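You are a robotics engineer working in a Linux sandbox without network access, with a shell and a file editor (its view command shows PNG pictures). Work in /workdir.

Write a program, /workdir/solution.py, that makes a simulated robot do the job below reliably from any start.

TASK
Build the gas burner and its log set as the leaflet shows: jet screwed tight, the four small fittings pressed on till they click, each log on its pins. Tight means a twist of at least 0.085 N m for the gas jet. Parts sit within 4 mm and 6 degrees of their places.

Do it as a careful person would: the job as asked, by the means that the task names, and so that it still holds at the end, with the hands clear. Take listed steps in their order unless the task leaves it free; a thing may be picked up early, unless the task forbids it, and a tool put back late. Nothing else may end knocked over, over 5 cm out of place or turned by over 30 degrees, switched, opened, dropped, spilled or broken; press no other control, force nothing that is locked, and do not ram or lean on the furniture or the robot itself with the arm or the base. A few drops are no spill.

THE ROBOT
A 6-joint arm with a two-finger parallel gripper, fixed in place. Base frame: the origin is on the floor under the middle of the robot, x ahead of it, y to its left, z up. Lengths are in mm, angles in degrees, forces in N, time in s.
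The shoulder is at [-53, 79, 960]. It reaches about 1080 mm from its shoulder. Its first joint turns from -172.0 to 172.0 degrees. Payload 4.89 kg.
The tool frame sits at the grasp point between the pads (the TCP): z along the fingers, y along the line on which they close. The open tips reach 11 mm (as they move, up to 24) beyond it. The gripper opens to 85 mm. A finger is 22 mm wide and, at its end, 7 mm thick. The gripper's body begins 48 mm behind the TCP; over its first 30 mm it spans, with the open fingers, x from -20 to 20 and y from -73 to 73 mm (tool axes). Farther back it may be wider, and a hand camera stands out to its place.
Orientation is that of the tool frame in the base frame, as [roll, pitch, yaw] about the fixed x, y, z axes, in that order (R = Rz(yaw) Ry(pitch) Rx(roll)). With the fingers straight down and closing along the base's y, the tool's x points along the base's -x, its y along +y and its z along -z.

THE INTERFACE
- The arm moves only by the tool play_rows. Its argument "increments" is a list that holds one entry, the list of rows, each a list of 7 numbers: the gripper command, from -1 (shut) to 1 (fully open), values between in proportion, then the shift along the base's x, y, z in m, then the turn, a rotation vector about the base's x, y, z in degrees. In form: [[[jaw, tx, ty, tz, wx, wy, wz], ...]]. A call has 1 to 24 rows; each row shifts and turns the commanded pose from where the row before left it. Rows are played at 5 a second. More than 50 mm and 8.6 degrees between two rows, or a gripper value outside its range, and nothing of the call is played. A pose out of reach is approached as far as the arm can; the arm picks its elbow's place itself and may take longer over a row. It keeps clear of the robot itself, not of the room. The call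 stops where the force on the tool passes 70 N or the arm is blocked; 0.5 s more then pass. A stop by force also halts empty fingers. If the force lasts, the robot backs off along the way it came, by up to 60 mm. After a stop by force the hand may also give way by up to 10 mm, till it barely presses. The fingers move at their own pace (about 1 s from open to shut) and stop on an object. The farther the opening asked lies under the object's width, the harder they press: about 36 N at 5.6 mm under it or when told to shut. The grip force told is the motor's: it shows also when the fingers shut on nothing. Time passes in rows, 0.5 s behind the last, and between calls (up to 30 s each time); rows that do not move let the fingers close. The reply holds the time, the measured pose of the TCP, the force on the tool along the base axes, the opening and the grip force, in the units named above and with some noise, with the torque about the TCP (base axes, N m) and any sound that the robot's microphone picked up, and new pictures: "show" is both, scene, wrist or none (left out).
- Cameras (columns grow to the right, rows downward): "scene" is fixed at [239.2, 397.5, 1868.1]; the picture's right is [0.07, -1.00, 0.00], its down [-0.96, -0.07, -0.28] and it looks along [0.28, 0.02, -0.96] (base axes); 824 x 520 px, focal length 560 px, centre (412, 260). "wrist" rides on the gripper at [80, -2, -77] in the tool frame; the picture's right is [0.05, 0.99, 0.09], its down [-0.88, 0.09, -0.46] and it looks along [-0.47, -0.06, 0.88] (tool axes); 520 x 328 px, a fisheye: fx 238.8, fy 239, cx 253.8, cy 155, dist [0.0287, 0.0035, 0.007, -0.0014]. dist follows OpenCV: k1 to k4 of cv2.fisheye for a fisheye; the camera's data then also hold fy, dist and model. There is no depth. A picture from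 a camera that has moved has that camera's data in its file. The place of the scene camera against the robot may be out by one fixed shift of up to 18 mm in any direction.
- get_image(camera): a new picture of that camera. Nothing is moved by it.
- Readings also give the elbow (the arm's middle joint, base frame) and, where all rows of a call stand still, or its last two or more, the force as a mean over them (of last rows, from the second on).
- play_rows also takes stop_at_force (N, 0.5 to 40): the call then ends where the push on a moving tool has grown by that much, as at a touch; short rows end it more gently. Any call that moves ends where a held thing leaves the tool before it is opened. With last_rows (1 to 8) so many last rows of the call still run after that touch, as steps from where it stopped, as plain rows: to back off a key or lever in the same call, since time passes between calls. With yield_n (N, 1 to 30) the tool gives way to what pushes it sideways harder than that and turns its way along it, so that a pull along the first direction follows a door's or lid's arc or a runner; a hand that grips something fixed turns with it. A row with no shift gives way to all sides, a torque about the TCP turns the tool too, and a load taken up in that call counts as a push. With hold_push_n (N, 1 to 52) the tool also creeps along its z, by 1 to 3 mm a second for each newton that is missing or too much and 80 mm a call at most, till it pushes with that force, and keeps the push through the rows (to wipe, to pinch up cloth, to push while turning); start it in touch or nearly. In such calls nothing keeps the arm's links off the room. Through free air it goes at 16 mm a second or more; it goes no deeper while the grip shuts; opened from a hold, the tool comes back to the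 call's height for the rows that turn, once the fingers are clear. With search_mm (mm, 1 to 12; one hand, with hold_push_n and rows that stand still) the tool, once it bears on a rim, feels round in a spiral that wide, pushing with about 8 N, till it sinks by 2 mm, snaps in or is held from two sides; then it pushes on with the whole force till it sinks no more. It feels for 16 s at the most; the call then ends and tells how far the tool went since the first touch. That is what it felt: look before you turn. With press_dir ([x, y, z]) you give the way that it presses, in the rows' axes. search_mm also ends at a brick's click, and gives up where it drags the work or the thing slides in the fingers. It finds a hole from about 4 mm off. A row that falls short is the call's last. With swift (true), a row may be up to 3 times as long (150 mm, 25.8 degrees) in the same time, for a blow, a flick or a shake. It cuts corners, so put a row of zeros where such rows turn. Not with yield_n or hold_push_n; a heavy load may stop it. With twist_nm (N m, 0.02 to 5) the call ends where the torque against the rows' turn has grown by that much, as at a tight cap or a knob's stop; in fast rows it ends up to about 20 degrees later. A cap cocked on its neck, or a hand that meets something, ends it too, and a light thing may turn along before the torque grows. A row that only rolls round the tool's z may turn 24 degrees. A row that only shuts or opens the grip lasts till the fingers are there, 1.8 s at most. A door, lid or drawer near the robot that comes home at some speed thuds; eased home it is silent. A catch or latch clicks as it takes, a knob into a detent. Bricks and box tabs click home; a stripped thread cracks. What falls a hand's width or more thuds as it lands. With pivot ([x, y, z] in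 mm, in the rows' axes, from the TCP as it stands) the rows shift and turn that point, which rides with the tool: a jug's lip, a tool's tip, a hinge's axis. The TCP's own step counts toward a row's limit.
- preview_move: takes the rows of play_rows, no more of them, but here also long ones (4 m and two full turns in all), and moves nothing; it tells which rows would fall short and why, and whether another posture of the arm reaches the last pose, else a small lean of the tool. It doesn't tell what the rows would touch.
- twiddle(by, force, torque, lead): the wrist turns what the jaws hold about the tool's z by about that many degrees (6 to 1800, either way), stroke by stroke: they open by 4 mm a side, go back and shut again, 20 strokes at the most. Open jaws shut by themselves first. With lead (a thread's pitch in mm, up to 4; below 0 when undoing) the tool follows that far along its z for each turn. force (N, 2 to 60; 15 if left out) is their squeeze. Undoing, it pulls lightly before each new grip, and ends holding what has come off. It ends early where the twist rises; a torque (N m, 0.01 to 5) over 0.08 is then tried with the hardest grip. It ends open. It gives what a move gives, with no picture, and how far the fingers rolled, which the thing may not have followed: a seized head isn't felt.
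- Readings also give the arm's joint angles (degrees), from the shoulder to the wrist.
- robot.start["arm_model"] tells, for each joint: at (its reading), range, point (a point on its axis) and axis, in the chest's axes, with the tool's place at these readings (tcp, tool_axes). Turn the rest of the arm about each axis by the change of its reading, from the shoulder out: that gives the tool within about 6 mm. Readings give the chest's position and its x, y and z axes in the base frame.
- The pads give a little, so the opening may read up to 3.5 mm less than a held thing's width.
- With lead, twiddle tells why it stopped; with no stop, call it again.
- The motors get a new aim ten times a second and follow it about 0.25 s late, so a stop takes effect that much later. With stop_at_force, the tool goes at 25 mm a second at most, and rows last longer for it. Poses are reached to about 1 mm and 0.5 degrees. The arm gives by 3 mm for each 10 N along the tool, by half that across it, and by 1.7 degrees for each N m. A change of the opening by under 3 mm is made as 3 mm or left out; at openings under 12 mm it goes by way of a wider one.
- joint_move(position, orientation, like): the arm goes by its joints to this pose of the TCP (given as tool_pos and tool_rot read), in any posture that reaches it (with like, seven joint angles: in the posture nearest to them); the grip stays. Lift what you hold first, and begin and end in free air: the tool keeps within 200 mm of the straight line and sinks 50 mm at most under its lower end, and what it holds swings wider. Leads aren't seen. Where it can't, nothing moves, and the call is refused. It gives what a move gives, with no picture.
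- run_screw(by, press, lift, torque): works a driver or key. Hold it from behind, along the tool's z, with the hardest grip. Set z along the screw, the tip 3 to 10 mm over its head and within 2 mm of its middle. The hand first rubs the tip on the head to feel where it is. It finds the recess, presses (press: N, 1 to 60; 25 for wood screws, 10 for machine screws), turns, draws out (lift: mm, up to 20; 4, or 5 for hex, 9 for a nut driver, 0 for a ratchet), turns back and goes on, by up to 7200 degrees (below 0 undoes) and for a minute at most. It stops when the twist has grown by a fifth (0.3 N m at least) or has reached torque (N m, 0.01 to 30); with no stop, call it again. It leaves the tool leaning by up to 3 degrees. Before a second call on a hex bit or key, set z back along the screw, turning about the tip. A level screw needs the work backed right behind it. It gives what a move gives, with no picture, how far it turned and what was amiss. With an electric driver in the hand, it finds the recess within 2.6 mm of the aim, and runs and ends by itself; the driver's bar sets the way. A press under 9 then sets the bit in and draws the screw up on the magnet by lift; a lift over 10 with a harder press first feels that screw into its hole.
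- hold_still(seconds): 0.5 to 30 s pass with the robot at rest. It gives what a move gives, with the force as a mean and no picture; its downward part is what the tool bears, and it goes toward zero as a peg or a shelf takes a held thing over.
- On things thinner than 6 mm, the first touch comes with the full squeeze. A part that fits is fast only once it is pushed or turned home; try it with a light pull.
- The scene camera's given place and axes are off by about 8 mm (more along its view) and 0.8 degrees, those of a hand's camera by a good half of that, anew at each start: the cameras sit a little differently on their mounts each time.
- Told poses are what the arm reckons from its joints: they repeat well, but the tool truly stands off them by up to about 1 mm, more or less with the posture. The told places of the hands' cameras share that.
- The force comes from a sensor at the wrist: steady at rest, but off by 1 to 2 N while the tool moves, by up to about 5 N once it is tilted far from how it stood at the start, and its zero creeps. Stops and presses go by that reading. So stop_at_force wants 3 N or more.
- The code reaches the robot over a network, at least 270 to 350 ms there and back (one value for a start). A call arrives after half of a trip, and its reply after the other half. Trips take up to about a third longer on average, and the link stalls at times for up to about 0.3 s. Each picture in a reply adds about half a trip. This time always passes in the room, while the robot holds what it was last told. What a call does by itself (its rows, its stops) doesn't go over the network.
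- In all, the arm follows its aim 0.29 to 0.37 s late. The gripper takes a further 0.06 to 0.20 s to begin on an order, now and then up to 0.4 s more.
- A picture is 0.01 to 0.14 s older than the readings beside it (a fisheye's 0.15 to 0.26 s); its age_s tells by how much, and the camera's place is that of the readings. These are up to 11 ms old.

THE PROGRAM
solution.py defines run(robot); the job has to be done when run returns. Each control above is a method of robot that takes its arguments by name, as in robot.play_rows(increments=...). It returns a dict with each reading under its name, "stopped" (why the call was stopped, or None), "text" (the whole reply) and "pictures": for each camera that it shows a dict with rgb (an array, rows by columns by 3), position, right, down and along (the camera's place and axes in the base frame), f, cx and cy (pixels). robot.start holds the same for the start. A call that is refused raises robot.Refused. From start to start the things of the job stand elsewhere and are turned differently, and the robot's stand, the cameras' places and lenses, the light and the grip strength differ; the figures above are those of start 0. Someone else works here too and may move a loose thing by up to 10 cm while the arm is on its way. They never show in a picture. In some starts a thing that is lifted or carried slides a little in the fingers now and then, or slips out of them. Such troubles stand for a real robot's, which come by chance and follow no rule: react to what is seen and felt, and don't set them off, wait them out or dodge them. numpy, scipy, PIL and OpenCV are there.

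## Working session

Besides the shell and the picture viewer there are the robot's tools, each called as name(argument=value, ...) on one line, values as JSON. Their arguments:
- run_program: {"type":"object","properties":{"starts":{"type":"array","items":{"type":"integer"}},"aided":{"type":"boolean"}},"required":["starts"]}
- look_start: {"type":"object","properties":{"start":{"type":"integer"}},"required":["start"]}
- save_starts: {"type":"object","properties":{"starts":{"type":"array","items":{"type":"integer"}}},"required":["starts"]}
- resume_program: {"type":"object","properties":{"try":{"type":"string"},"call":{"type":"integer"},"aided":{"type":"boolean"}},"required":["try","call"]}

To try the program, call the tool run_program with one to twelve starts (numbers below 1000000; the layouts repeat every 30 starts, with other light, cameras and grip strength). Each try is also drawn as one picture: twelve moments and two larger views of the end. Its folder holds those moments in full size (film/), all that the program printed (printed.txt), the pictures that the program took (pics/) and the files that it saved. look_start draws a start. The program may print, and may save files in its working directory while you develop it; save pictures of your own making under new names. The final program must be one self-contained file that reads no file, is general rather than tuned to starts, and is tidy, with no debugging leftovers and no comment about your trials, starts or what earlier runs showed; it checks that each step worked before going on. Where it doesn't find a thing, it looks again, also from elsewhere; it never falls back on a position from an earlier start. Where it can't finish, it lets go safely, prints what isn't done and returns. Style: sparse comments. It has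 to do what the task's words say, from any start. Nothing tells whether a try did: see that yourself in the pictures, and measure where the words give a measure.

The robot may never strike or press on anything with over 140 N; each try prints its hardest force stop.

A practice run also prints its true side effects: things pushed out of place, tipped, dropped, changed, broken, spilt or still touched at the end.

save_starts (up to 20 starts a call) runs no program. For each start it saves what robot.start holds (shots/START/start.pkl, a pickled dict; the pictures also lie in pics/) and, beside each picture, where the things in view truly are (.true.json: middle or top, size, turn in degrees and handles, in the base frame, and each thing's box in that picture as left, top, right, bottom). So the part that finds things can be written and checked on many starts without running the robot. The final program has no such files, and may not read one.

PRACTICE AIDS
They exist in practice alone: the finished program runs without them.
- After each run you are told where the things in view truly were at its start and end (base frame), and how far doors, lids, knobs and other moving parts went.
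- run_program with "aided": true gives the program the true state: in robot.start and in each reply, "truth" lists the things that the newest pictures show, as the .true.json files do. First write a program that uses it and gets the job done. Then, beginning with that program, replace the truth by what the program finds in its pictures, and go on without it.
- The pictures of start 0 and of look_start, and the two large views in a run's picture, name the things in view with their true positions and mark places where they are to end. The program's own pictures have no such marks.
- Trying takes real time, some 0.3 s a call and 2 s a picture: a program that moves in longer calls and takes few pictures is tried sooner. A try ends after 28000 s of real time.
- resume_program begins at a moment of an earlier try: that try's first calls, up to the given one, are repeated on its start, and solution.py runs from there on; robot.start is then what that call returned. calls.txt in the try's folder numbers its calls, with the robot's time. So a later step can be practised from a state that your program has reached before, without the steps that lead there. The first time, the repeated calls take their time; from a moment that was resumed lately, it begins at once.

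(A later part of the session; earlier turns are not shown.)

View /workdir/dev/m0.png

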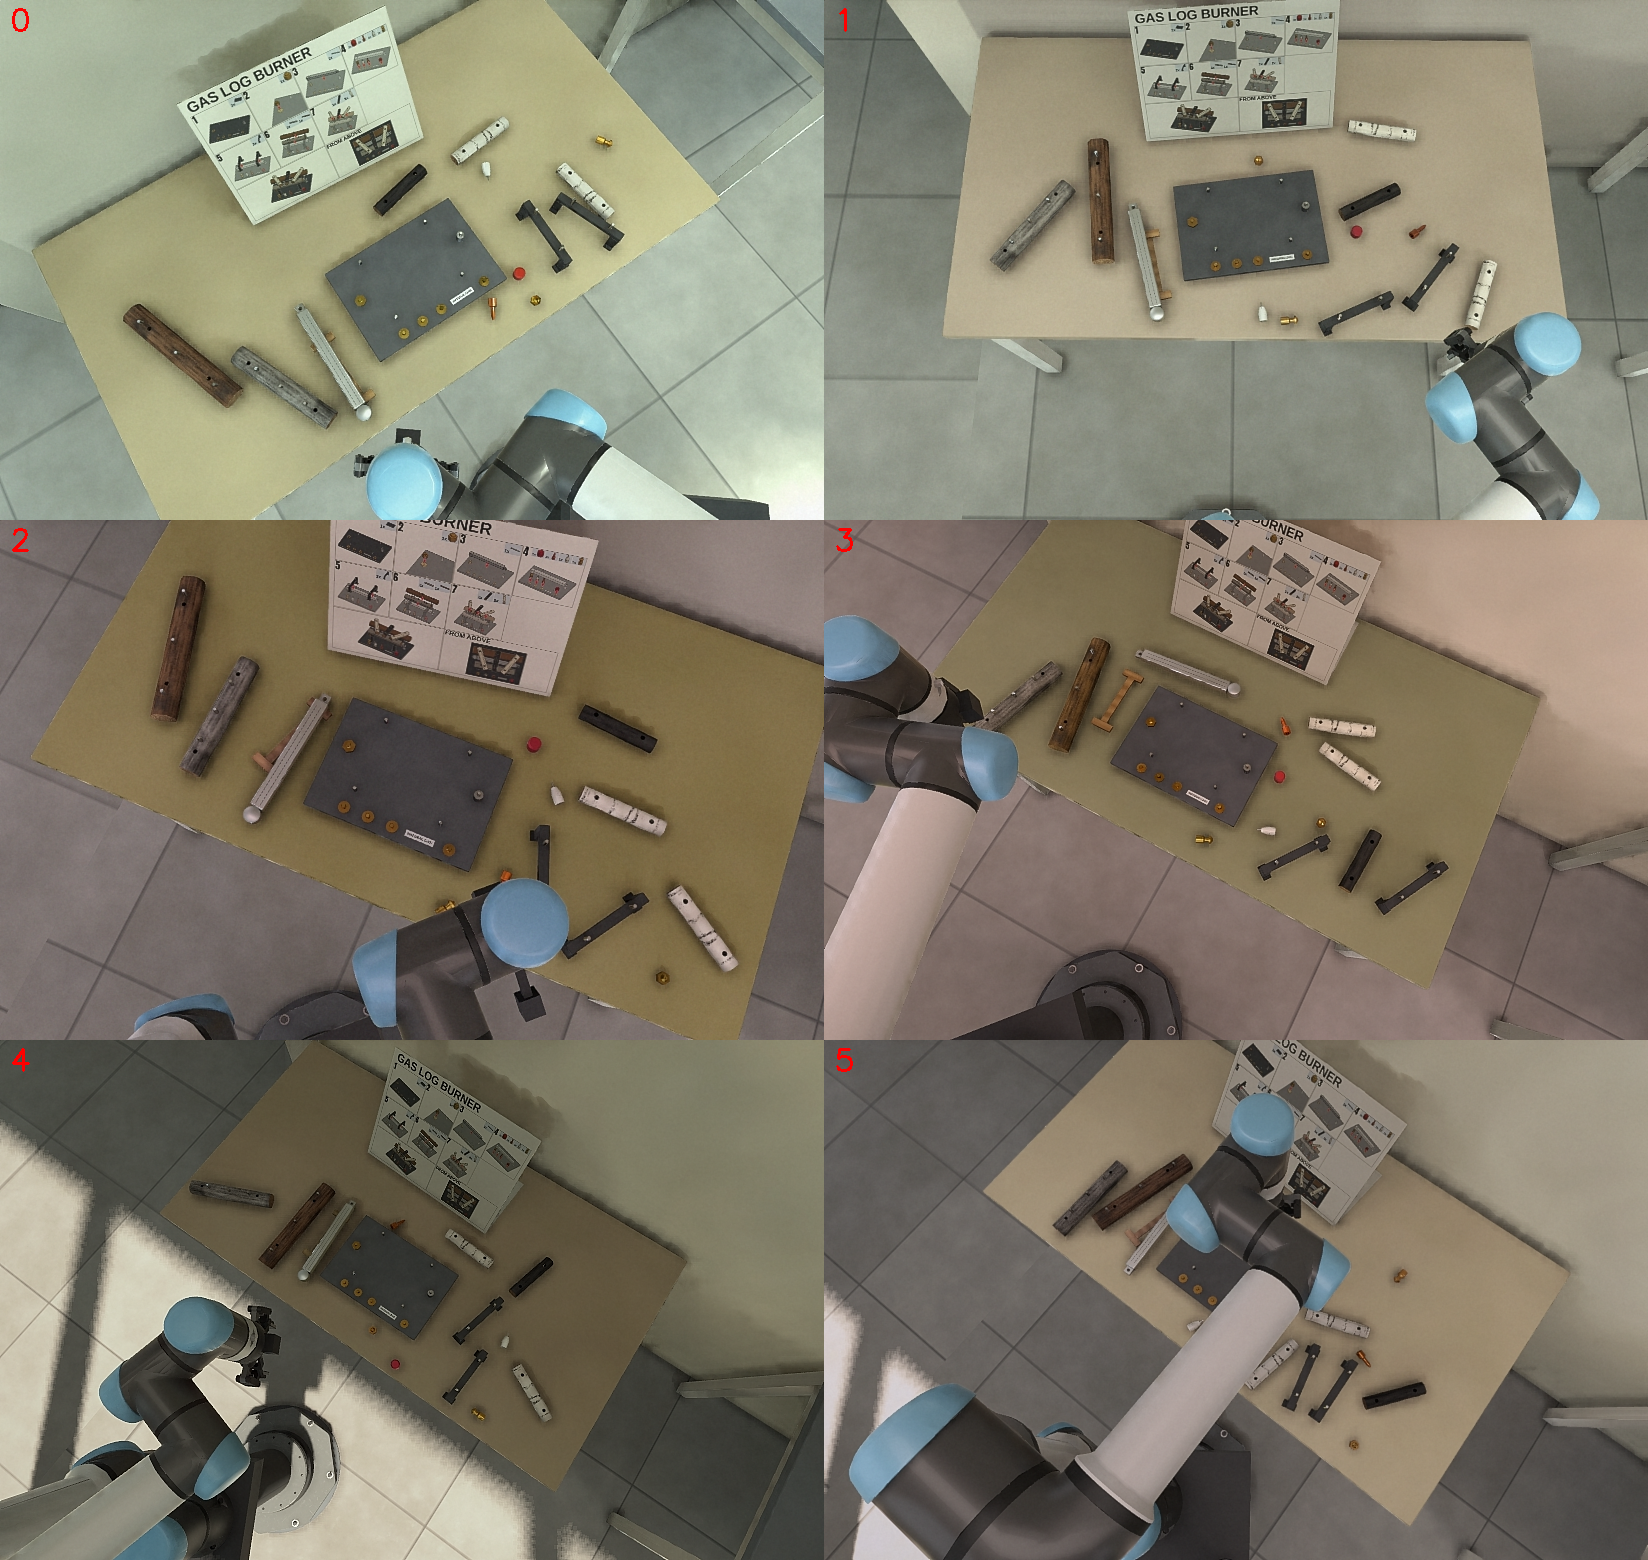

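View /workdir/dev/m1.png

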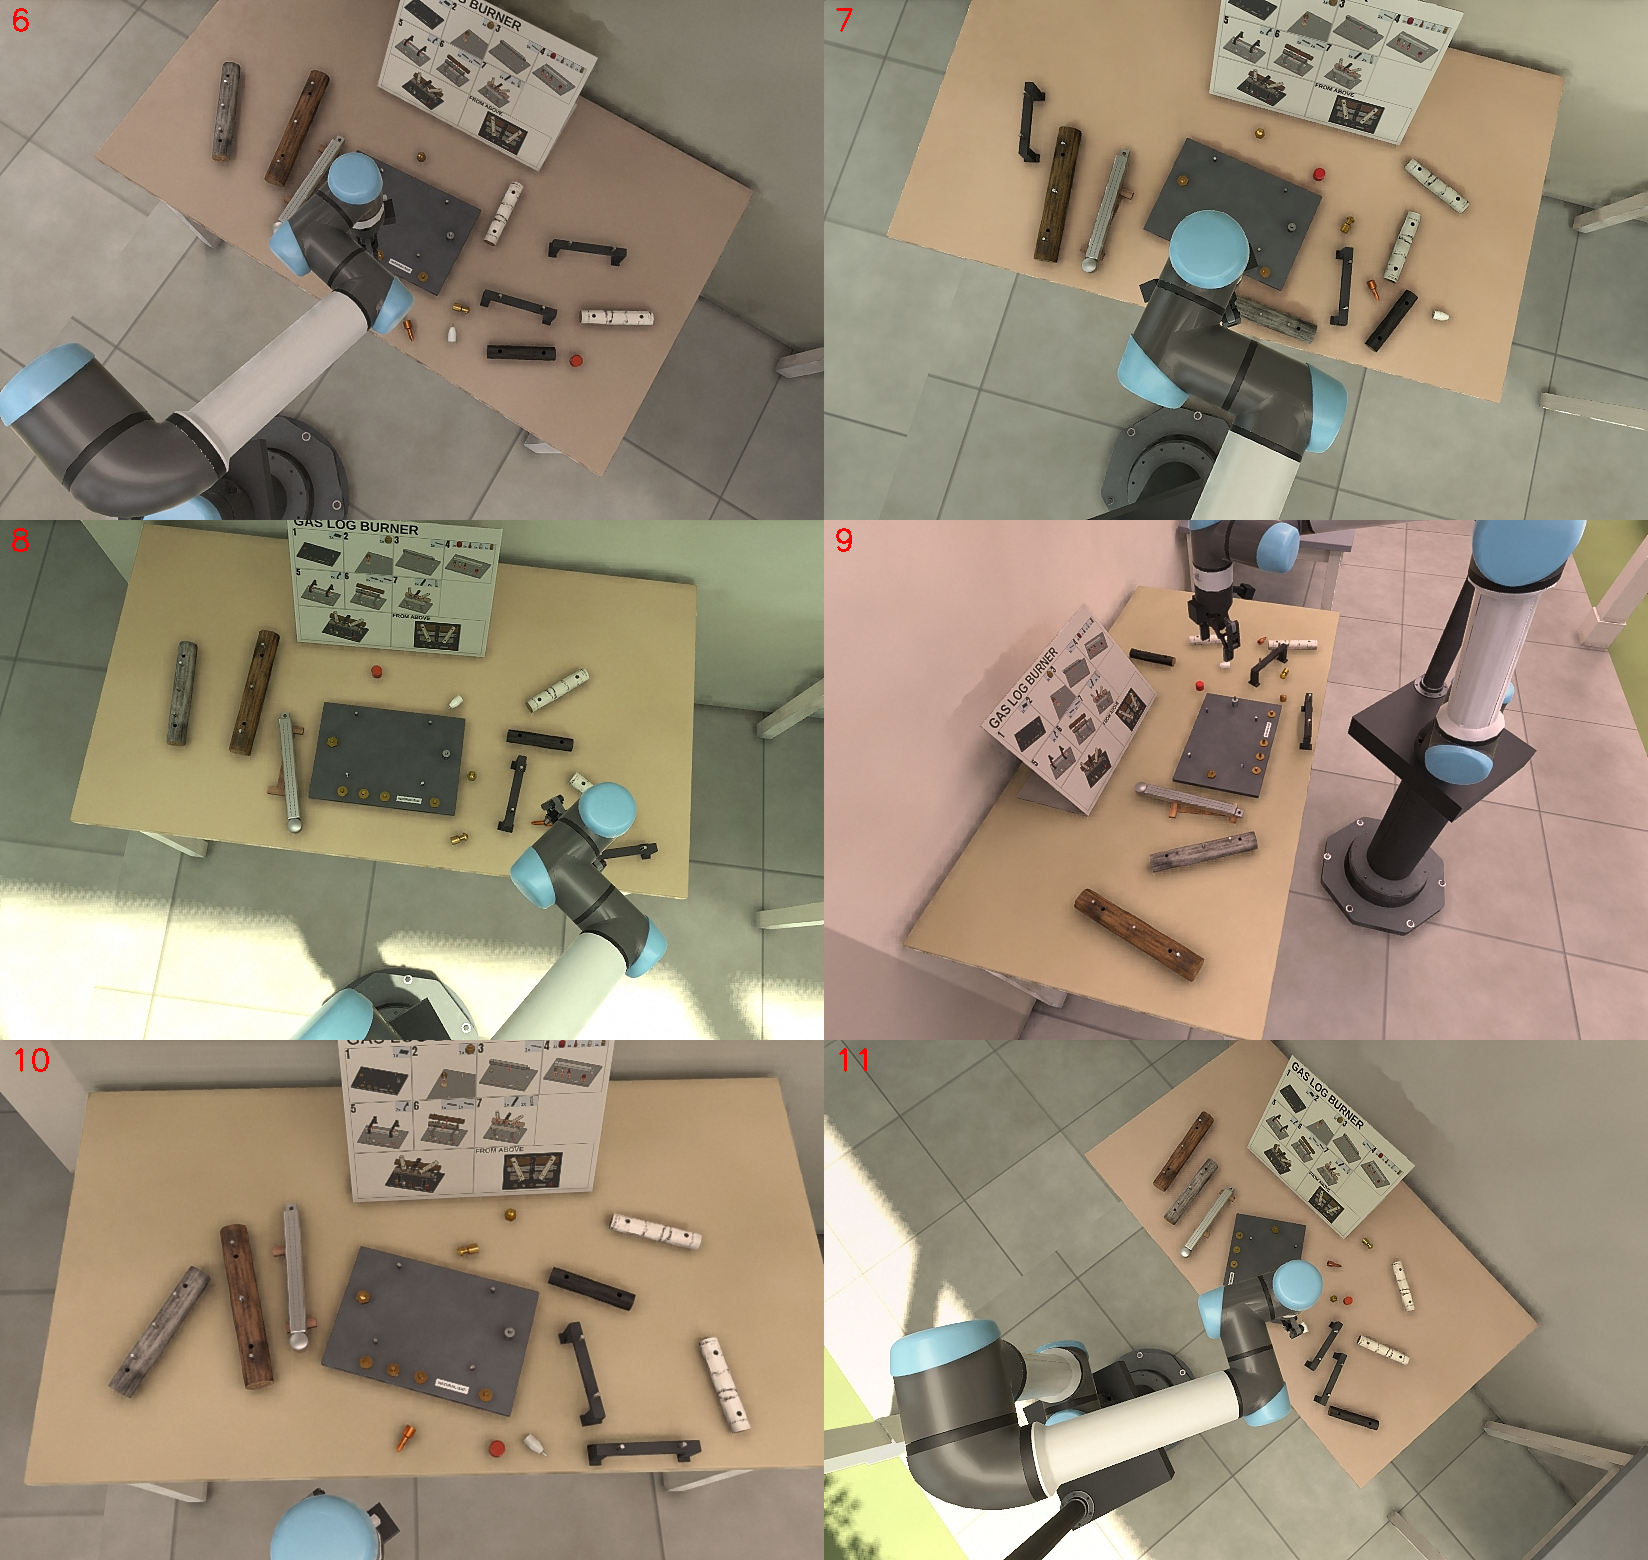

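View /workdir/dev/m2.png

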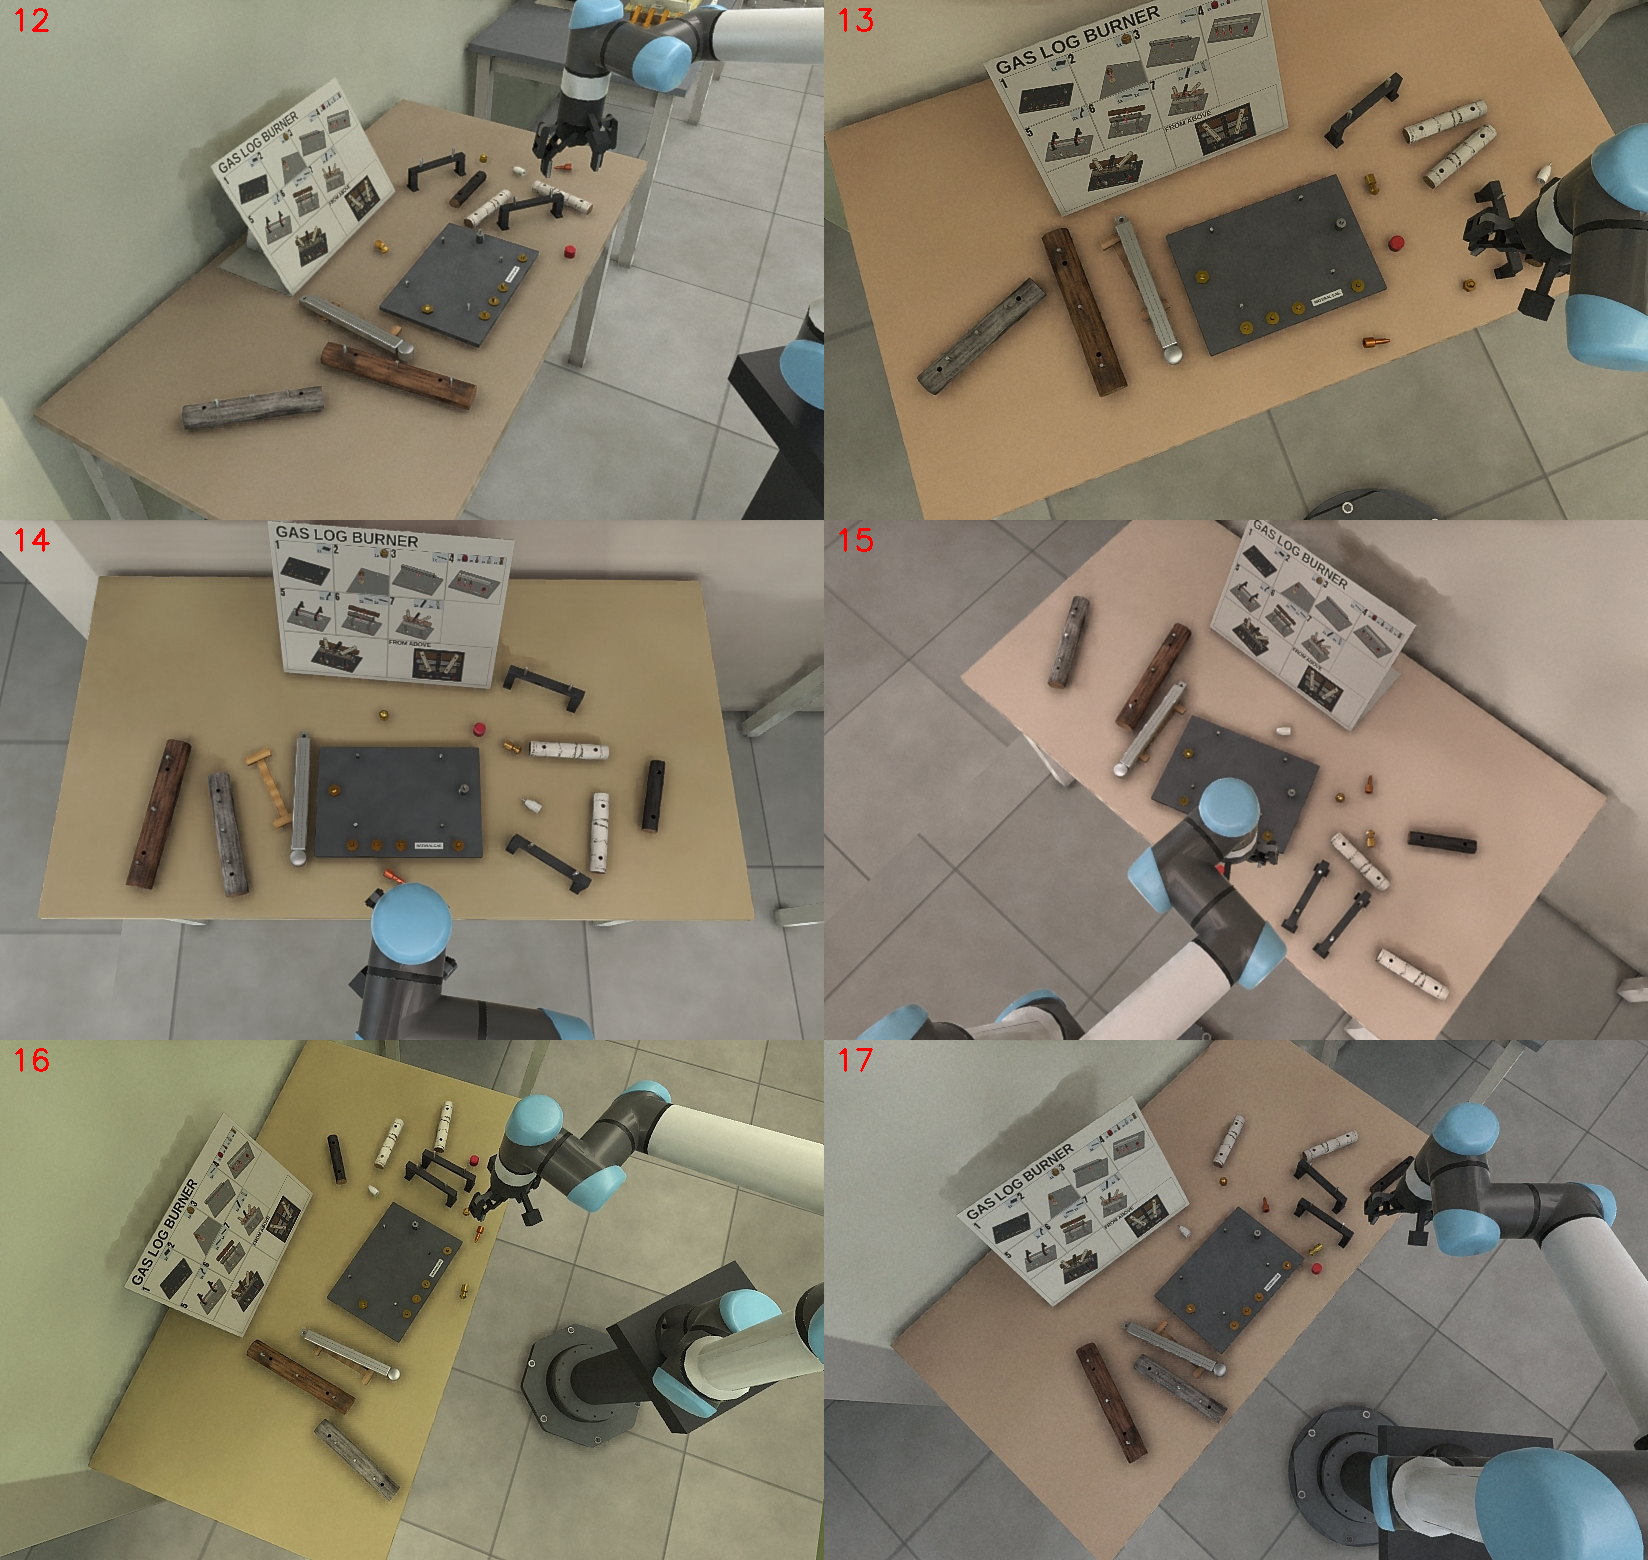

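```bash
cd /workdir; cat > dev/tr.py <<'E'
import json,os,collections
D=collections.defaultdict(list)
for i in range(30):
    seen=[]
    for c in('scene','wrist'):
        f=f'shots/{i}/pics/000_{c}.true.json'
        if not os.path.exists(f): continue
        for t in json.load(open(f))['things']:
            k=(t['name'],tuple(t.get('centre',t.get('top',[]))))
            if k in seen: continue
            seen.append(k); D[t['name']].append((i,t))
for n,l in D.items():
    print(n,len(l))
    for i,t in l[:9]: print('  ',i,{k:v for k,v in t.items() if k not in('name','box')})
E
python3 dev/tr.py | cut -c1-170
```

```text
burner bar 29
   0 {'centre': [358.0, 583.0, 753.0], 'size': [268.0, 29.0, 22.0], 'yaw': 38.0, 'tilt': 0, 'foot_top_z': [742.0, 764.0]}
   1 {'centre': [346.0, 677.0, 758.0], 'size': [268.0, 29.0, 22.0], 'yaw': 65.0, 'tilt': 0, 'foot_top_z': [747.0, 769.0]}
   2 {'centre': [621.0, -212.0, 745.0], 'size': [268.0, 29.0, 22.0], 'yaw': -49.0, 'tilt': 7, 'foot_top_z': [730.0, 760.0]}
   4 {'centre': [254.0, 711.0, 748.0], 'size': [268.0, 29.0, 22.0], 'yaw': 64.0, 'tilt': 0, 'foot_top_z': [738.0, 759.0]}
   5 {'centre': [681.0, 19.0, 759.0], 'size': [268.0, 29.0, 22.0], 'yaw': 146.0, 'tilt': 2, 'foot_top_z': [743.0, 775.0]}
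   6 {'centre': [338.0, 650.0, 748.0], 'size': [268.0, 29.0, 22.0], 'yaw': 48.0, 'tilt': 0, 'foot_top_z': [737.0, 759.0]}
   7 {'centre': [143.0, 701.0, 758.0], 'size': [268.0, 29.0, 22.0], 'yaw': 56.0, 'tilt': 0, 'foot_top_z': [748.0, 769.0]}
   8 {'centre': [147.0, 673.0, 754.0], 'size': [268.0, 29.0, 22.0], 'yaw': 67.0, 'tilt': 0, 'foot_top_z': [743.0, 765.0]}
   9 {'centre': [634.0, -267.0, 763.0], 'size': [268.0, 29.0, 22.0], 'yaw': 128.0, 'tilt': 0, 'foot_top_z': [753.0, 774.0]}
grate bar 58
   0 {'centre': [644.0, 172.0, 777.0], 'size': [32.0, 154.0, 78.0], 'yaw': -55.0, 'tilt': 0, 'foot_top_z': [738.0, 816.0]}
   0 {'centre': [684.0, 84.0, 777.0], 'size': [32.0, 154.0, 78.0], 'yaw': 147.0, 'tilt': 0, 'foot_top_z': [738.0, 816.0]}
   1 {'centre': [615.0, 312.0, 782.0], 'size': [32.0, 154.0, 78.0], 'yaw': 75.0, 'tilt': 0, 'foot_top_z': [743.0, 821.0]}
   1 {'centre': [787.0, 270.0, 782.0], 'size': [32.0, 154.0, 78.0], 'yaw': -78.0, 'tilt': 0, 'foot_top_z': [743.0, 821.0]}
   2 {'centre': [278.0, -549.0, 770.0], 'size': [32.0, 154.0, 78.0], 'yaw': -114.0, 'tilt': 0, 'foot_top_z': [731.0, 809.0]}
   2 {'centre': [167.0, -612.0, 770.0], 'size': [32.0, 154.0, 78.0], 'yaw': -167.0, 'tilt': 0, 'foot_top_z': [731.0, 809.0]}
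   4 {'centre': [676.0, 516.0, 772.0], 'size': [32.0, 154.0, 78.0], 'yaw': -44.0, 'tilt': 0, 'foot_top_z': [733.0, 811.0]}
   4 {'centre': [650.0, 369.0, 772.0], 'size': [32.0, 154.0, 78.0], 'yaw': -34.0, 'tilt': 0, 'foot_top_z': [733.0, 811.0]}
   5 {'centre': [328.0, -330.0, 785.0], 'size': [32.0, 154.0, 78.0], 'yaw': -114.0, 'tilt': 0, 'foot_top_z': [746.0, 824.0]}
oak log 29
   0 {'centre': [347.0, 880.0, 763.0], 'size': [280.0, 46.0, 49.0], 'yaw': 57.0, 'tilt': 0, 'foot_top_z': [738.0, 787.0]}
   1 {'centre': [353.0, 847.0, 767.0], 'size': [280.0, 46.0, 49.0], 'yaw': 57.0, 'tilt': 0, 'foot_top_z': [743.0, 792.0]}
   2 {'centre': [894.0, -83.0, 755.0], 'size': [280.0, 46.0, 49.0], 'yaw': -26.0, 'tilt': 0, 'foot_top_z': [731.0, 780.0]}
   4 {'centre': [165.0, 747.0, 758.0], 'size': [280.0, 46.0, 49.0], 'yaw': 59.0, 'tilt': 0, 'foot_top_z': [733.0, 782.0]}
   5 {'centre': [783.0, 66.0, 771.0], 'size': [280.0, 46.0, 49.0], 'yaw': -51.0, 'tilt': 0, 'foot_top_z': [746.0, 795.0]}
   6 {'centre': [334.0, 791.0, 757.0], 'size': [280.0, 46.0, 49.0], 'yaw': 59.0, 'tilt': 0, 'foot_top_z': [733.0, 782.0]}
   7 {'centre': [58.0, 765.0, 768.0], 'size': [280.0, 46.0, 49.0], 'yaw': 63.0, 'tilt': 0, 'foot_top_z': [743.0, 792.0]}
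   8 {'centre': [165.0, 870.0, 763.0], 'size': [280.0, 46.0, 49.0], 'yaw': 49.0, 'tilt': 0, 'foot_top_z': [738.0, 787.0]}
   9 {'centre': [879.0, -64.0, 773.0], 'size': [280.0, 46.0, 49.0], 'yaw': -66.0, 'tilt': 0, 'foot_top_z': [748.0, 797.0]}
ash log 29
   0 {'centre': [300.0, 670.0, 763.0], 'size': [230.0, 40.0, 49.0], 'yaw': -119.0, 'tilt': 0, 'foot_top_z': [738.0, 787.0]}
   1 {'centre': [208.0, 892.0, 767.0], 'size': [230.0, 40.0, 49.0], 'yaw': -166.0, 'tilt': 0, 'foot_top_z': [743.0, 792.0]}
   2 {'centre': [738.0, -119.0, 755.0], 'size': [230.0, 40.0, 49.0], 'yaw': 136.0, 'tilt': 0, 'foot_top_z': [731.0, 780.0]}
   4 {'centre': [-33.0, 827.0, 758.0], 'size': [230.0, 40.0, 49.0], 'yaw': 174.0, 'tilt': 0, 'foot_top_z': [733.0, 782.0]}
   5 {'centre': [762.0, 196.0, 771.0], 'size': [230.0, 40.0, 49.0], 'yaw': -38.0, 'tilt': 0, 'foot_top_z': [746.0, 795.0]}
   6 {'centre': [181.0, 862.0, 757.0], 'size': [230.0, 40.0, 49.0], 'yaw': -104.0, 'tilt': 0, 'foot_top_z': [733.0, 782.0]}
   7 {'centre': [371.0, 397.0, 768.0], 'size': [230.0, 40.0, 49.0], 'yaw': -39.0, 'tilt': 0, 'foot_top_z': [743.0, 792.0]}
   8 {'centre': [26.0, 947.0, 763.0], 'size': [230.0, 40.0, 49.0], 'yaw': -123.0, 'tilt': 0, 'foot_top_z': [738.0, 787.0]}
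   9 {'centre': [676.0, -134.0, 773.0], 'size': [230.0, 40.0, 49.0], 'yaw': -22.0, 'tilt': 0, 'foot_top_z': [748.0, 797.0]}
birch log 58
   0 {'centre': [758.0, 82.0, 750.0], 'size': [149.0, 29.0, 24.0], 'yaw': -135.0, 'tilt': 0, 'foot_top_z': [738.0, 762.0]}
   0 {'centre': [863.0, 312.0, 750.0], 'size': [149.0, 29.0, 24.0], 'yaw': -46.0, 'tilt': 0, 'foot_top_z': [738.0, 762.0]}
   1 {'centre': [846.0, 178.0, 755.0], 'size': [149.0, 29.0, 24.0], 'yaw': -150.0, 'tilt': 0, 'foot_top_z': [743.0, 767.0]}
   1 {'centre': [943.0, 589.0, 755.0], 'size': [149.0, 29.0, 24.0], 'yaw': 132.0, 'tilt': 0, 'foot_top_z': [743.0, 767.0]}
   2 {'centre': [106.0, -766.0, 743.0], 'size': [149.0, 29.0, 24.0], 'yaw': -167.0, 'tilt': 0, 'foot_top_z': [731.0, 755.0]}
   2 {'centre': [331.0, -725.0, 743.0], 'size': [149.0, 29.0, 24.0], 'yaw': -135.0, 'tilt': 0, 'foot_top_z': [731.0, 755.0]}
   4 {'centre': [820.0, 342.0, 745.0], 'size': [149.0, 29.0, 24.0], 'yaw': -57.0, 'tilt': 0, 'foot_top_z': [733.0, 757.0]}
   4 {'centre': [644.0, 716.0, 745.0], 'size': [149.0, 29.0, 24.0], 'yaw': 145.0, 'tilt': 0, 'foot_top_z': [733.0, 757.0]}
   5 {'centre': [357.0, -261.0, 758.0], 'size': [149.0, 29.0, 24.0], 'yaw': -47.0, 'tilt': 0, 'foot_top_z': [746.0, 770.0]}
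charred log 29
   0 {'centre': [733.0, 479.0, 750.0], 'size': [140.0, 29.0, 24.0], 'yaw': 140.0, 'tilt': 0, 'foot_top_z': [738.0, 762.0]}
   1 {'centre': [806.0, 479.0, 755.0], 'size': [140.0, 29.0, 24.0], 'yaw': 167.0, 'tilt': 0, 'foot_top_z': [743.0, 767.0]}
   2 {'centre': [472.0, -781.0, 743.0], 'size': [140.0, 29.0, 24.0], 'yaw': -139.0, 'tilt': 0, 'foot_top_z': [731.0, 755.0]}
   4 {'centre': [814.0, 648.0, 745.0], 'size': [140.0, 29.0, 24.0], 'yaw': -135.0, 'tilt': 0, 'foot_top_z': [733.0, 757.0]}
   5 {'centre': [292.0, -538.0, 758.0], 'size': [140.0, 29.0, 24.0], 'yaw': -74.0, 'tilt': 0, 'foot_top_z': [746.0, 770.0]}
   6 {'centre': [709.0, 199.0, 745.0], 'size': [140.0, 29.0, 24.0], 'yaw': -13.0, 'tilt': 0, 'foot_top_z': [733.0, 757.0]}
   7 {'centre': [619.0, 299.0, 755.0], 'size': [140.0, 29.0, 24.0], 'yaw': 32.0, 'tilt': 0, 'foot_top_z': [743.0, 767.0]}
   8 {'centre': [642.0, 462.0, 750.0], 'size': [140.0, 29.0, 24.0], 'yaw': -40.0, 'tilt': 0, 'foot_top_z': [738.0, 762.0]}
   9 {'centre': [444.0, -772.0, 760.0], 'size': [140.0, 29.0, 24.0], 'yaw': 126.0, 'tilt': 0, 'foot_top_z': [748.0, 772.0]}
gas jet 29
   0 {'centre': [510.0, 183.0, 748.0], 'size': [18.0, 21.0, 19.0], 'yaw': 144.0, 'tilt': 0, 'foot_top_z': [738.0, 757.0]}
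   1 {'centre': [683.0, 708.0, 752.0], 'size': [18.0, 21.0, 19.0], 'yaw': 42.0, 'tilt': 0, 'foot_top_z': [743.0, 762.0]}
   2 {'centre': [55.0, -673.0, 740.0], 'size': [18.0, 21.0, 19.0], 'yaw': 7.0, 'tilt': 0, 'foot_top_z': [731.0, 750.0]}
   4 {'centre': [402.0, 471.0, 743.0], 'size': [18.0, 21.0, 19.0], 'yaw': 125.0, 'tilt': 0, 'foot_top_z': [733.0, 752.0]}
   5 {'centre': [183.0, -446.0, 756.0], 'size': [18.0, 21.0, 19.0], 'yaw': 139.0, 'tilt': 0, 'foot_top_z': [746.0, 765.0]}
   6 {'centre': [594.0, 671.0, 742.0], 'size': [18.0, 21.0, 19.0], 'yaw': -38.0, 'tilt': 0, 'foot_top_z': [733.0, 752.0]}
   7 {'centre': [497.0, 758.0, 753.0], 'size': [18.0, 21.0, 19.0], 'yaw': -125.0, 'tilt': 0, 'foot_top_z': [743.0, 762.0]}
   8 {'centre': [475.0, 470.0, 748.0], 'size': [18.0, 21.0, 19.0], 'yaw': -128.0, 'tilt': 0, 'foot_top_z': [738.0, 757.0]}
   9 {'centre': [232.0, -406.0, 758.0], 'size': [18.0, 21.0, 19.0], 'yaw': -159.0, 'tilt': 0, 'foot_top_z': [748.0, 767.0]}
pilot hood 29
   0 {'centre': [882.0, 36.0, 747.0], 'size': [18.0, 18.0, 36.0], 'yaw': 69.0, 'tilt': 89, 'foot_top_z': [738.0, 756.0]}
   1 {'centre': [501.0, 388.0, 752.0], 'size': [18.0, 18.0, 36.0], 'yaw': 146.0, 'tilt': 89, 'foot_top_z': [742.0, 761.0]}
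   2 {'centre': [279.0, -381.0, 739.0], 'size': [18.0, 18.0, 36.0], 'yaw': 104.0, 'tilt': 89, 'foot_top_z': [730.0, 749.0]}
   4 {'centre': [686.0, 279.0, 742.0], 'size': [18.0, 18.0, 36.0], 'yaw': -31.0, 'tilt': 89, 'foot_top_z': [733.0, 751.0]}
   5 {'centre': [575.0, -569.0, 755.0], 'size': [18.0, 18.0, 36.0], 'yaw': -44.0, 'tilt': 89, 'foot_top_z': [746.0, 765.0]}
   6 {'centre': [609.0, 315.0, 742.0], 'size': [18.0, 18.0, 36.0], 'yaw': 151.0, 'tilt': 89, 'foot_top_z': [732.0, 751.0]}
   7 {'centre': [605.0, 514.0, 752.0], 'size': [18.0, 18.0, 36.0], 'yaw': -140.0, 'tilt': 89, 'foot_top_z': [743.0, 761.0]}
   8 {'centre': [383.0, 368.0, 747.0], 'size': [18.0, 18.0, 36.0], 'yaw': 169.0, 'tilt': 89, 'foot_top_z': [738.0, 757.0]}
   9 {'centre': [168.0, -481.0, 757.0], 'size': [18.0, 18.0, 36.0], 'yaw': -151.0, 'tilt': 89, 'foot_top_z': [748.0, 767.0]}
spark electrode 29
   0 {'centre': [790.0, 294.0, 747.0], 'size': [17.0, 17.0, 40.0], 'yaw': -168.0, 'tilt': 90, 'foot_top_z': [738.0, 755.0]}
   1 {'centre': [469.0, 437.0, 751.0], 'size': [17.0, 17.0, 40.0], 'yaw': 59.0, 'tilt': 90, 'foot_top_z': [743.0, 760.0]}
   2 {'centre': [400.0, -631.0, 739.0], 'size': [17.0, 17.0, 40.0], 'yaw': -2.0, 'tilt': 90, 'foot_top_z': [731.0, 748.0]}
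   4 {'centre': [751.0, 471.0, 742.0], 'size': [17.0, 17.0, 40.0], 'yaw': 71.0, 'tilt': 90, 'foot_top_z': [733.0, 750.0]}
   5 {'centre': [446.0, -82.0, 755.0], 'size': [17.0, 17.0, 40.0], 'yaw': -58.0, 'tilt': 90, 'foot_top_z': [746.0, 763.0]}
   6 {'centre': [579.0, 269.0, 741.0], 'size': [17.0, 17.0, 40.0], 'yaw': 74.0, 'tilt': 90, 'foot_top_z': [733.0, 750.0]}
   7 {'centre': [722.0, 273.0, 752.0], 'size': [17.0, 17.0, 40.0], 'yaw': -31.0, 'tilt': 90, 'foot_top_z': [743.0, 760.0]}
   8 {'centre': [527.0, 628.0, 747.0], 'size': [17.0, 17.0, 40.0], 'yaw': -169.0, 'tilt': 90, 'foot_top_z': [738.0, 756.0]}
   9 {'centre': [290.0, -619.0, 757.0], 'size': [17.0, 17.0, 40.0], 'yaw': -32.0, 'tilt': 90, 'foot_top_z': [748.0, 765.0]}
flame sensor 29
   0 {'centre': [486.0, 270.0, 745.0], 'size': [17.0, 17.0, 44.0], 'yaw': -173.0, 'tilt': 101, 'foot_top_z': [733.0, 758.0]}
   1 {'centre': [845.0, 364.0, 750.0], 'size': [17.0, 17.0, 44.0], 'yaw': -1.0, 'tilt': 101, 'foot_top_z': [737.0, 762.0]}
   2 {'centre': [285.0, -486.0, 738.0], 'size': [17.0, 17.0, 44.0], 'yaw': 137.0, 'tilt': 101, 'foot_top_z': [725.0, 750.0]}
   4 {'centre': [443.0, 777.0, 740.0], 'size': [17.0, 17.0, 44.0], 'yaw': 38.0, 'tilt': 101, 'foot_top_z': [728.0, 753.0]}
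   5 {'centre': [373.0, -476.0, 753.0], 'size': [17.0, 17.0, 44.0], 'yaw': -141.0, 'tilt': 101, 'foot_top_z': [741.0, 766.0]}
   6 {'centre': [491.0, 290.0, 740.0], 'size': [17.0, 17.0, 44.0], 'yaw': -85.0, 'tilt': 101, 'foot_top_z': [727.0, 752.0]}
   7 {'centre': [609.0, 367.0, 750.0], 'size': [17.0, 17.0, 44.0], 'yaw': -85.0, 'tilt': 101, 'foot_top_z': [738.0, 763.0]}
   8 {'centre': [549.0, 310.0, 746.0], 'size': [17.0, 17.0, 44.0], 'yaw': 150.0, 'tilt': 101, 'foot_top_z': [733.0, 758.0]}
   9 {'centre': [119.0, -647.0, 755.0], 'size': [17.0, 17.0, 44.0], 'yaw': 147.0, 'tilt': 100, 'foot_top_z': [741.0, 769.0]}
igniter button 29
   0 {'centre': [564.0, 219.0, 749.0], 'size': [24.0, 24.0, 21.0], 'yaw': -146.0, 'tilt': 0, 'foot_top_z': [738.0, 759.0]}
   1 {'centre': [738.0, 445.0, 753.0], 'size': [24.0, 24.0, 21.0], 'yaw': -125.0, 'tilt': 0, 'foot_top_z': [743.0, 764.0]}
   2 {'centre': [495.0, -630.0, 741.0], 'size': [24.0, 24.0, 21.0], 'yaw': -89.0, 'tilt': 0, 'foot_top_z': [731.0, 752.0]}
   4 {'centre': [468.0, 386.0, 744.0], 'size': [24.0, 24.0, 21.0], 'yaw': -63.0, 'tilt': 0, 'foot_top_z': [733.0, 754.0]}
   5 {'centre': [603.0, -410.0, 757.0], 'size': [24.0, 24.0, 21.0], 'yaw': 127.0, 'tilt': 0, 'foot_top_z': [746.0, 767.0]}
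   6 {'centre': [818.0, 160.0, 743.0], 'size': [24.0, 24.0, 21.0], 'yaw': 97.0, 'tilt': 0, 'foot_top_z': [733.0, 754.0]}
   7 {'centre': [585.0, 633.0, 754.0], 'size': [24.0, 24.0, 21.0], 'yaw': 140.0, 'tilt': 0, 'foot_top_z': [743.0, 764.0]}
   8 {'centre': [419.0, 778.0, 749.0], 'size': [24.0, 24.0, 21.0], 'yaw': -123.0, 'tilt': 0, 'foot_top_z': [738.0, 759.0]}
   9 {'centre': [396.0, -584.0, 759.0], 'size': [24.0, 24.0, 21.0], 'yaw': -145.0, 'tilt': 0, 'foot_top_z': [748.0, 769.0]}
wooden rest 8
   0 {'centre': [341.0, 561.0, 742.0], 'size': [50.0, 156.0, 8.0], 'yaw': -49.0, 'tilt': 0, 'foot_top_z': [738.0, 746.0]}
   5 {'centre': [708.0, 32.0, 750.0], 'size': [50.0, 156.0, 8.0], 'yaw': -139.0, 'tilt': 0, 'foot_top_z': [746.0, 754.0]}
   6 {'centre': [346.0, 670.0, 737.0], 'size': [50.0, 156.0, 8.0], 'yaw': -41.0, 'tilt': 0, 'foot_top_z': [733.0, 741.0]}
   7 {'centre': [135.0, 681.0, 747.0], 'size': [50.0, 156.0, 8.0], 'yaw': -42.0, 'tilt': 0, 'foot_top_z': [743.0, 751.0]}
   9 {'centre': [617.0, -228.0, 752.0], 'size': [50.0, 156.0, 8.0], 'yaw': -132.0, 'tilt': 0, 'foot_top_z': [748.0, 756.0]}
   18 {'centre': [255.0, 767.0, 738.0], 'size': [50.0, 156.0, 8.0], 'yaw': -35.0, 'tilt': 0, 'foot_top_z': [734.0, 742.0]}
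   21 {'centre': [411.0, 644.0, 735.0], 'size': [50.0, 156.0, 8.0], 'yaw': -70.0, 'tilt': 0, 'foot_top_z': [731.0, 739.0]}
   26 {'centre': [275.0, 753.0, 740.0], 'size': [50.0, 156.0, 8.0], 'yaw': -46.0, 'tilt': 0, 'foot_top_z': [736.0, 744.0]}
burner pan 17
   0 {'centre': [541.0, 431.0, 763.0], 'size': [310.0, 215.0, 50.0], 'yaw': -52.0, 'tilt': 0, 'foot_top_z': [738.0, 788.0]}
   2 {'centre': [506.0, -397.0, 756.0], 'size': [310.0, 215.0, 50.0], 'yaw': -133.0, 'tilt': 0, 'foot_top_z': [731.0, 781.0]}
   4 {'centre': [432.0, 622.0, 758.0], 'size': [310.0, 215.0, 50.0], 'yaw': -30.0, 'tilt': 0, 'foot_top_z': [733.0, 783.0]}
   5 {'centre': [576.0, -167.0, 771.0], 'size': [310.0, 215.0, 50.0], 'yaw': -126.0, 'tilt': 0, 'foot_top_z': [746.0, 796.0]}
   6 {'centre': [510.0, 532.0, 758.0], 'size': [310.0, 215.0, 50.0], 'yaw': -39.0, 'tilt': 0, 'foot_top_z': [733.0, 783.0]}
   7 {'centre': [388.0, 612.0, 768.0], 'size': [310.0, 215.0, 50.0], 'yaw': -43.0, 'tilt': 0, 'foot_top_z': [743.0, 793.0]}
   9 {'centre': [445.0, -361.0, 773.0], 'size': [310.0, 215.0, 50.0], 'yaw': -139.0, 'tilt': 0, 'foot_top_z': [748.0, 798.0]}
   11 {'centre': [648.0, 193.0, 756.0], 'size': [310.0, 215.0, 50.0], 'yaw': -127.0, 'tilt': 0, 'foot_top_z': [731.0, 781.0]}
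   12 {'centre': [515.0, 520.0, 763.0], 'size': [310.0, 215.0, 50.0], 'yaw': -42.0, 'tilt': 0, 'foot_top_z': [738.0, 788.0]}
leaflet 2
   5 {'centre': [913.0, -320.0, 879.0], 'size': [420.0, 193.0, 265.0], 'yaw': -131.0, 'tilt': 0, 'foot_top_z': [746.0, 1012.0]}
   9 {'centre': [735.0, -578.0, 881.0], 'size': [420.0, 193.0, 265.0], 'yaw': -142.0, 'tilt': 0, 'foot_top_z': [748.0, 1014.0]}
```

```bash
cd /workdir; python3 -c "
import cv2,numpy as np
a=cv2.imread('dev/m3.png');b=cv2.imread('dev/m4.png')
cv2.imwrite('dev/m34.png',cv2.resize(np.hstack([a,b]),None,fx=0.6,fy=0.6,interpolation=cv2.INTER_AREA))"
```

```text
(no output)
```

View /workdir/dev/m34.png

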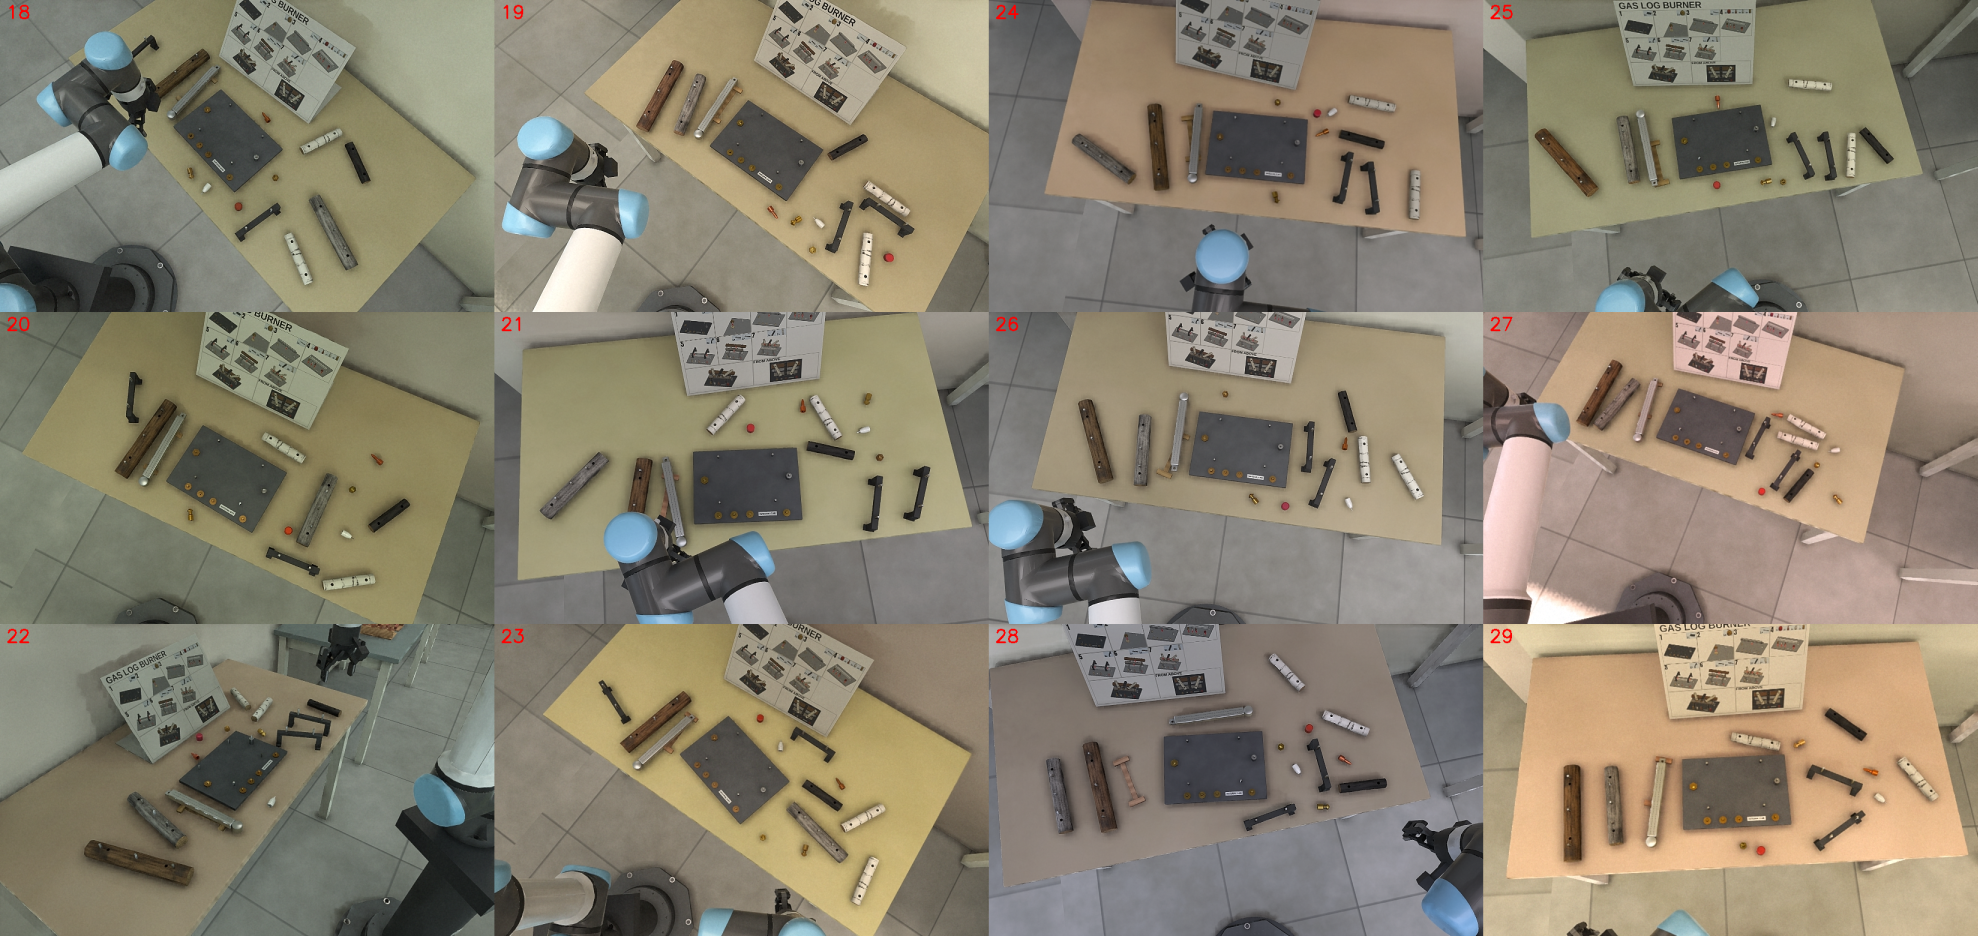

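```bash
cd /workdir; cat > dev/lib0.py <<'E'
import numpy as np, cv2, pickle, json
from scipy.spatial.transform import Rotation as Rot
def unit(v):
    v=np.asarray(v,float); return v/np.linalg.norm(v)
def Rz(a): return Rot.from_euler('z',a,degrees=True).as_matrix()
def Ry(a): return Rot.from_euler('y',a,degrees=True).as_matrix()
def Rx(a): return Rot.from_euler('x',a,degrees=True).as_matrix()
def down(yaw,pitch=0):
    # camera side of the hand points to azimuth yaw
    return Rz(yaw)@Rx(180)@Ry(pitch)
class Arm:
    def __init__(s,robot):
        s.r=robot; s.jaw=1.0; s.take(robot.start); s.shots=[]
        w=robot.start['pictures'].get('wrist')
        if w is None: w=robot.get_image(camera='wrist')['pictures']['wrist']
        s.cp=s.R.T@(np.array(w['position'])-s.p)
        s.cR=s.R.T@np.array([w['right'],w['down'],w['along']]).T
    def take(s,o):
        s.o=o; s.p=np.array(o['tool_pos'],float); s.R=Rot.from_euler('xyz',o['tool_rot'],degrees=True).as_matrix()
        s.F=np.array(o['ft_force']); s.w=o['width']
        return o
    def rows(s,rows,**k):
        k.setdefault('show','none')
        return s.take(s.r.play_rows(increments=[[[float(x) for x in r] for r in rows]],**k))
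    def goto(s,p,R=None,jaw=None,step=45,astep=8,**k):
        if jaw is not None: s.jaw=jaw
        if R is None: R=s.R
        p=np.array(p,float)
        while True:
            d=p-s.p; w=Rot.from_matrix(R@s.R.T).as_rotvec(degrees=True)
            n=max(1,int(np.ceil(max(np.linalg.norm(d)/step,np.linalg.norm(w)/astep))))
            m=min(n,24)
            o=s.rows([[s.jaw,*(d/n/1000),*(w/n)]]*m,**k)
            if m==n or o['stopped']: break
        if o['stopped']: print('STOPPED',o['stopped'])
        return o
    def cam_pose(s,target,dist,R):
        return np.array(target,float)-dist*(R@s.cR[:,2])-R@s.cp
    def shot(s,name,cam='wrist'):
        o=s.r.get_image(camera=cam); pic=o['pictures'][cam]
        s.shots.append(dict(name=name,pic=pic,p=s.p,R=s.R,truth=o.get('truth'),w=s.w))
        return pic
    def save(s):
        pickle.dump(s.shots,open('shots.pkl','wb'))
E
cat > dev/ex1.py <<'E'
def run(robot):
    a=Arm(robot)
    print(robot.start.get('truth'))
    c=np.array([913,-320,746.]); yaw=-131
    L=Rz(yaw)
    slope=np.radians(63)
    up=L@np.array([0,np.cos(slope),np.sin(slope)]); n=L@np.array([0,-np.sin(slope),np.cos(slope)])
    b=c+L@np.array([0,-96,0])
    # camera on upper side
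    R=down(yaw+90,0)
    best=None
    for pitch in range(0,100):
        R=down(yaw+90,pitch)
        e=(R@a.cR[:,2])@(-n)
        if best is None or e>best[0]: best=(e,pitch)
    print(best)
    R=down(yaw+90,55)
    p=a.cam_pose(b+up*160,330,R)
    print(p)
    o=a.goto(p,R); print(o['text'])
    a.shot('all')
    for v in (235,150):
      for u in (-150,-50,50,150):
        p=a.cam_pose(b+up*v+L[:,0]*u,165,R)
        o=a.goto(p,R,stop_at_force=None) if False else a.goto(p,R)
        print(p,a.p,o['joint angles'])
        a.rows([[1,0,0,0,0,0,0]])
        a.shot(f'{u}_{v}')
    a.save()
E
cat dev/lib0.py dev/ex1.py > solution.py; python3 -c "
exec(open('dev/lib0.py').read())
print(down(0,30))"
```

```text
[[ 8.66025404e-01  0.00000000e+00  5.00000000e-01]
 [ 6.12323400e-17 -1.00000000e+00 -1.06057524e-16]
 [ 5.00000000e-01  1.22464680e-16 -8.66025404e-01]]
```

```bash
cd /workdir; python3 - <<'E'
s=open('dev/ex1.py').read()
s=s.replace("R=down(yaw+90,55)","R=down(yaw+270,-35)").replace("(235,150)","(225,145,60)").replace("165,R","160,R")
open('dev/ex1.py','w').write(s)
E
cat dev/lib0.py dev/ex1.py > solution.py
```

```text
(no output)
```

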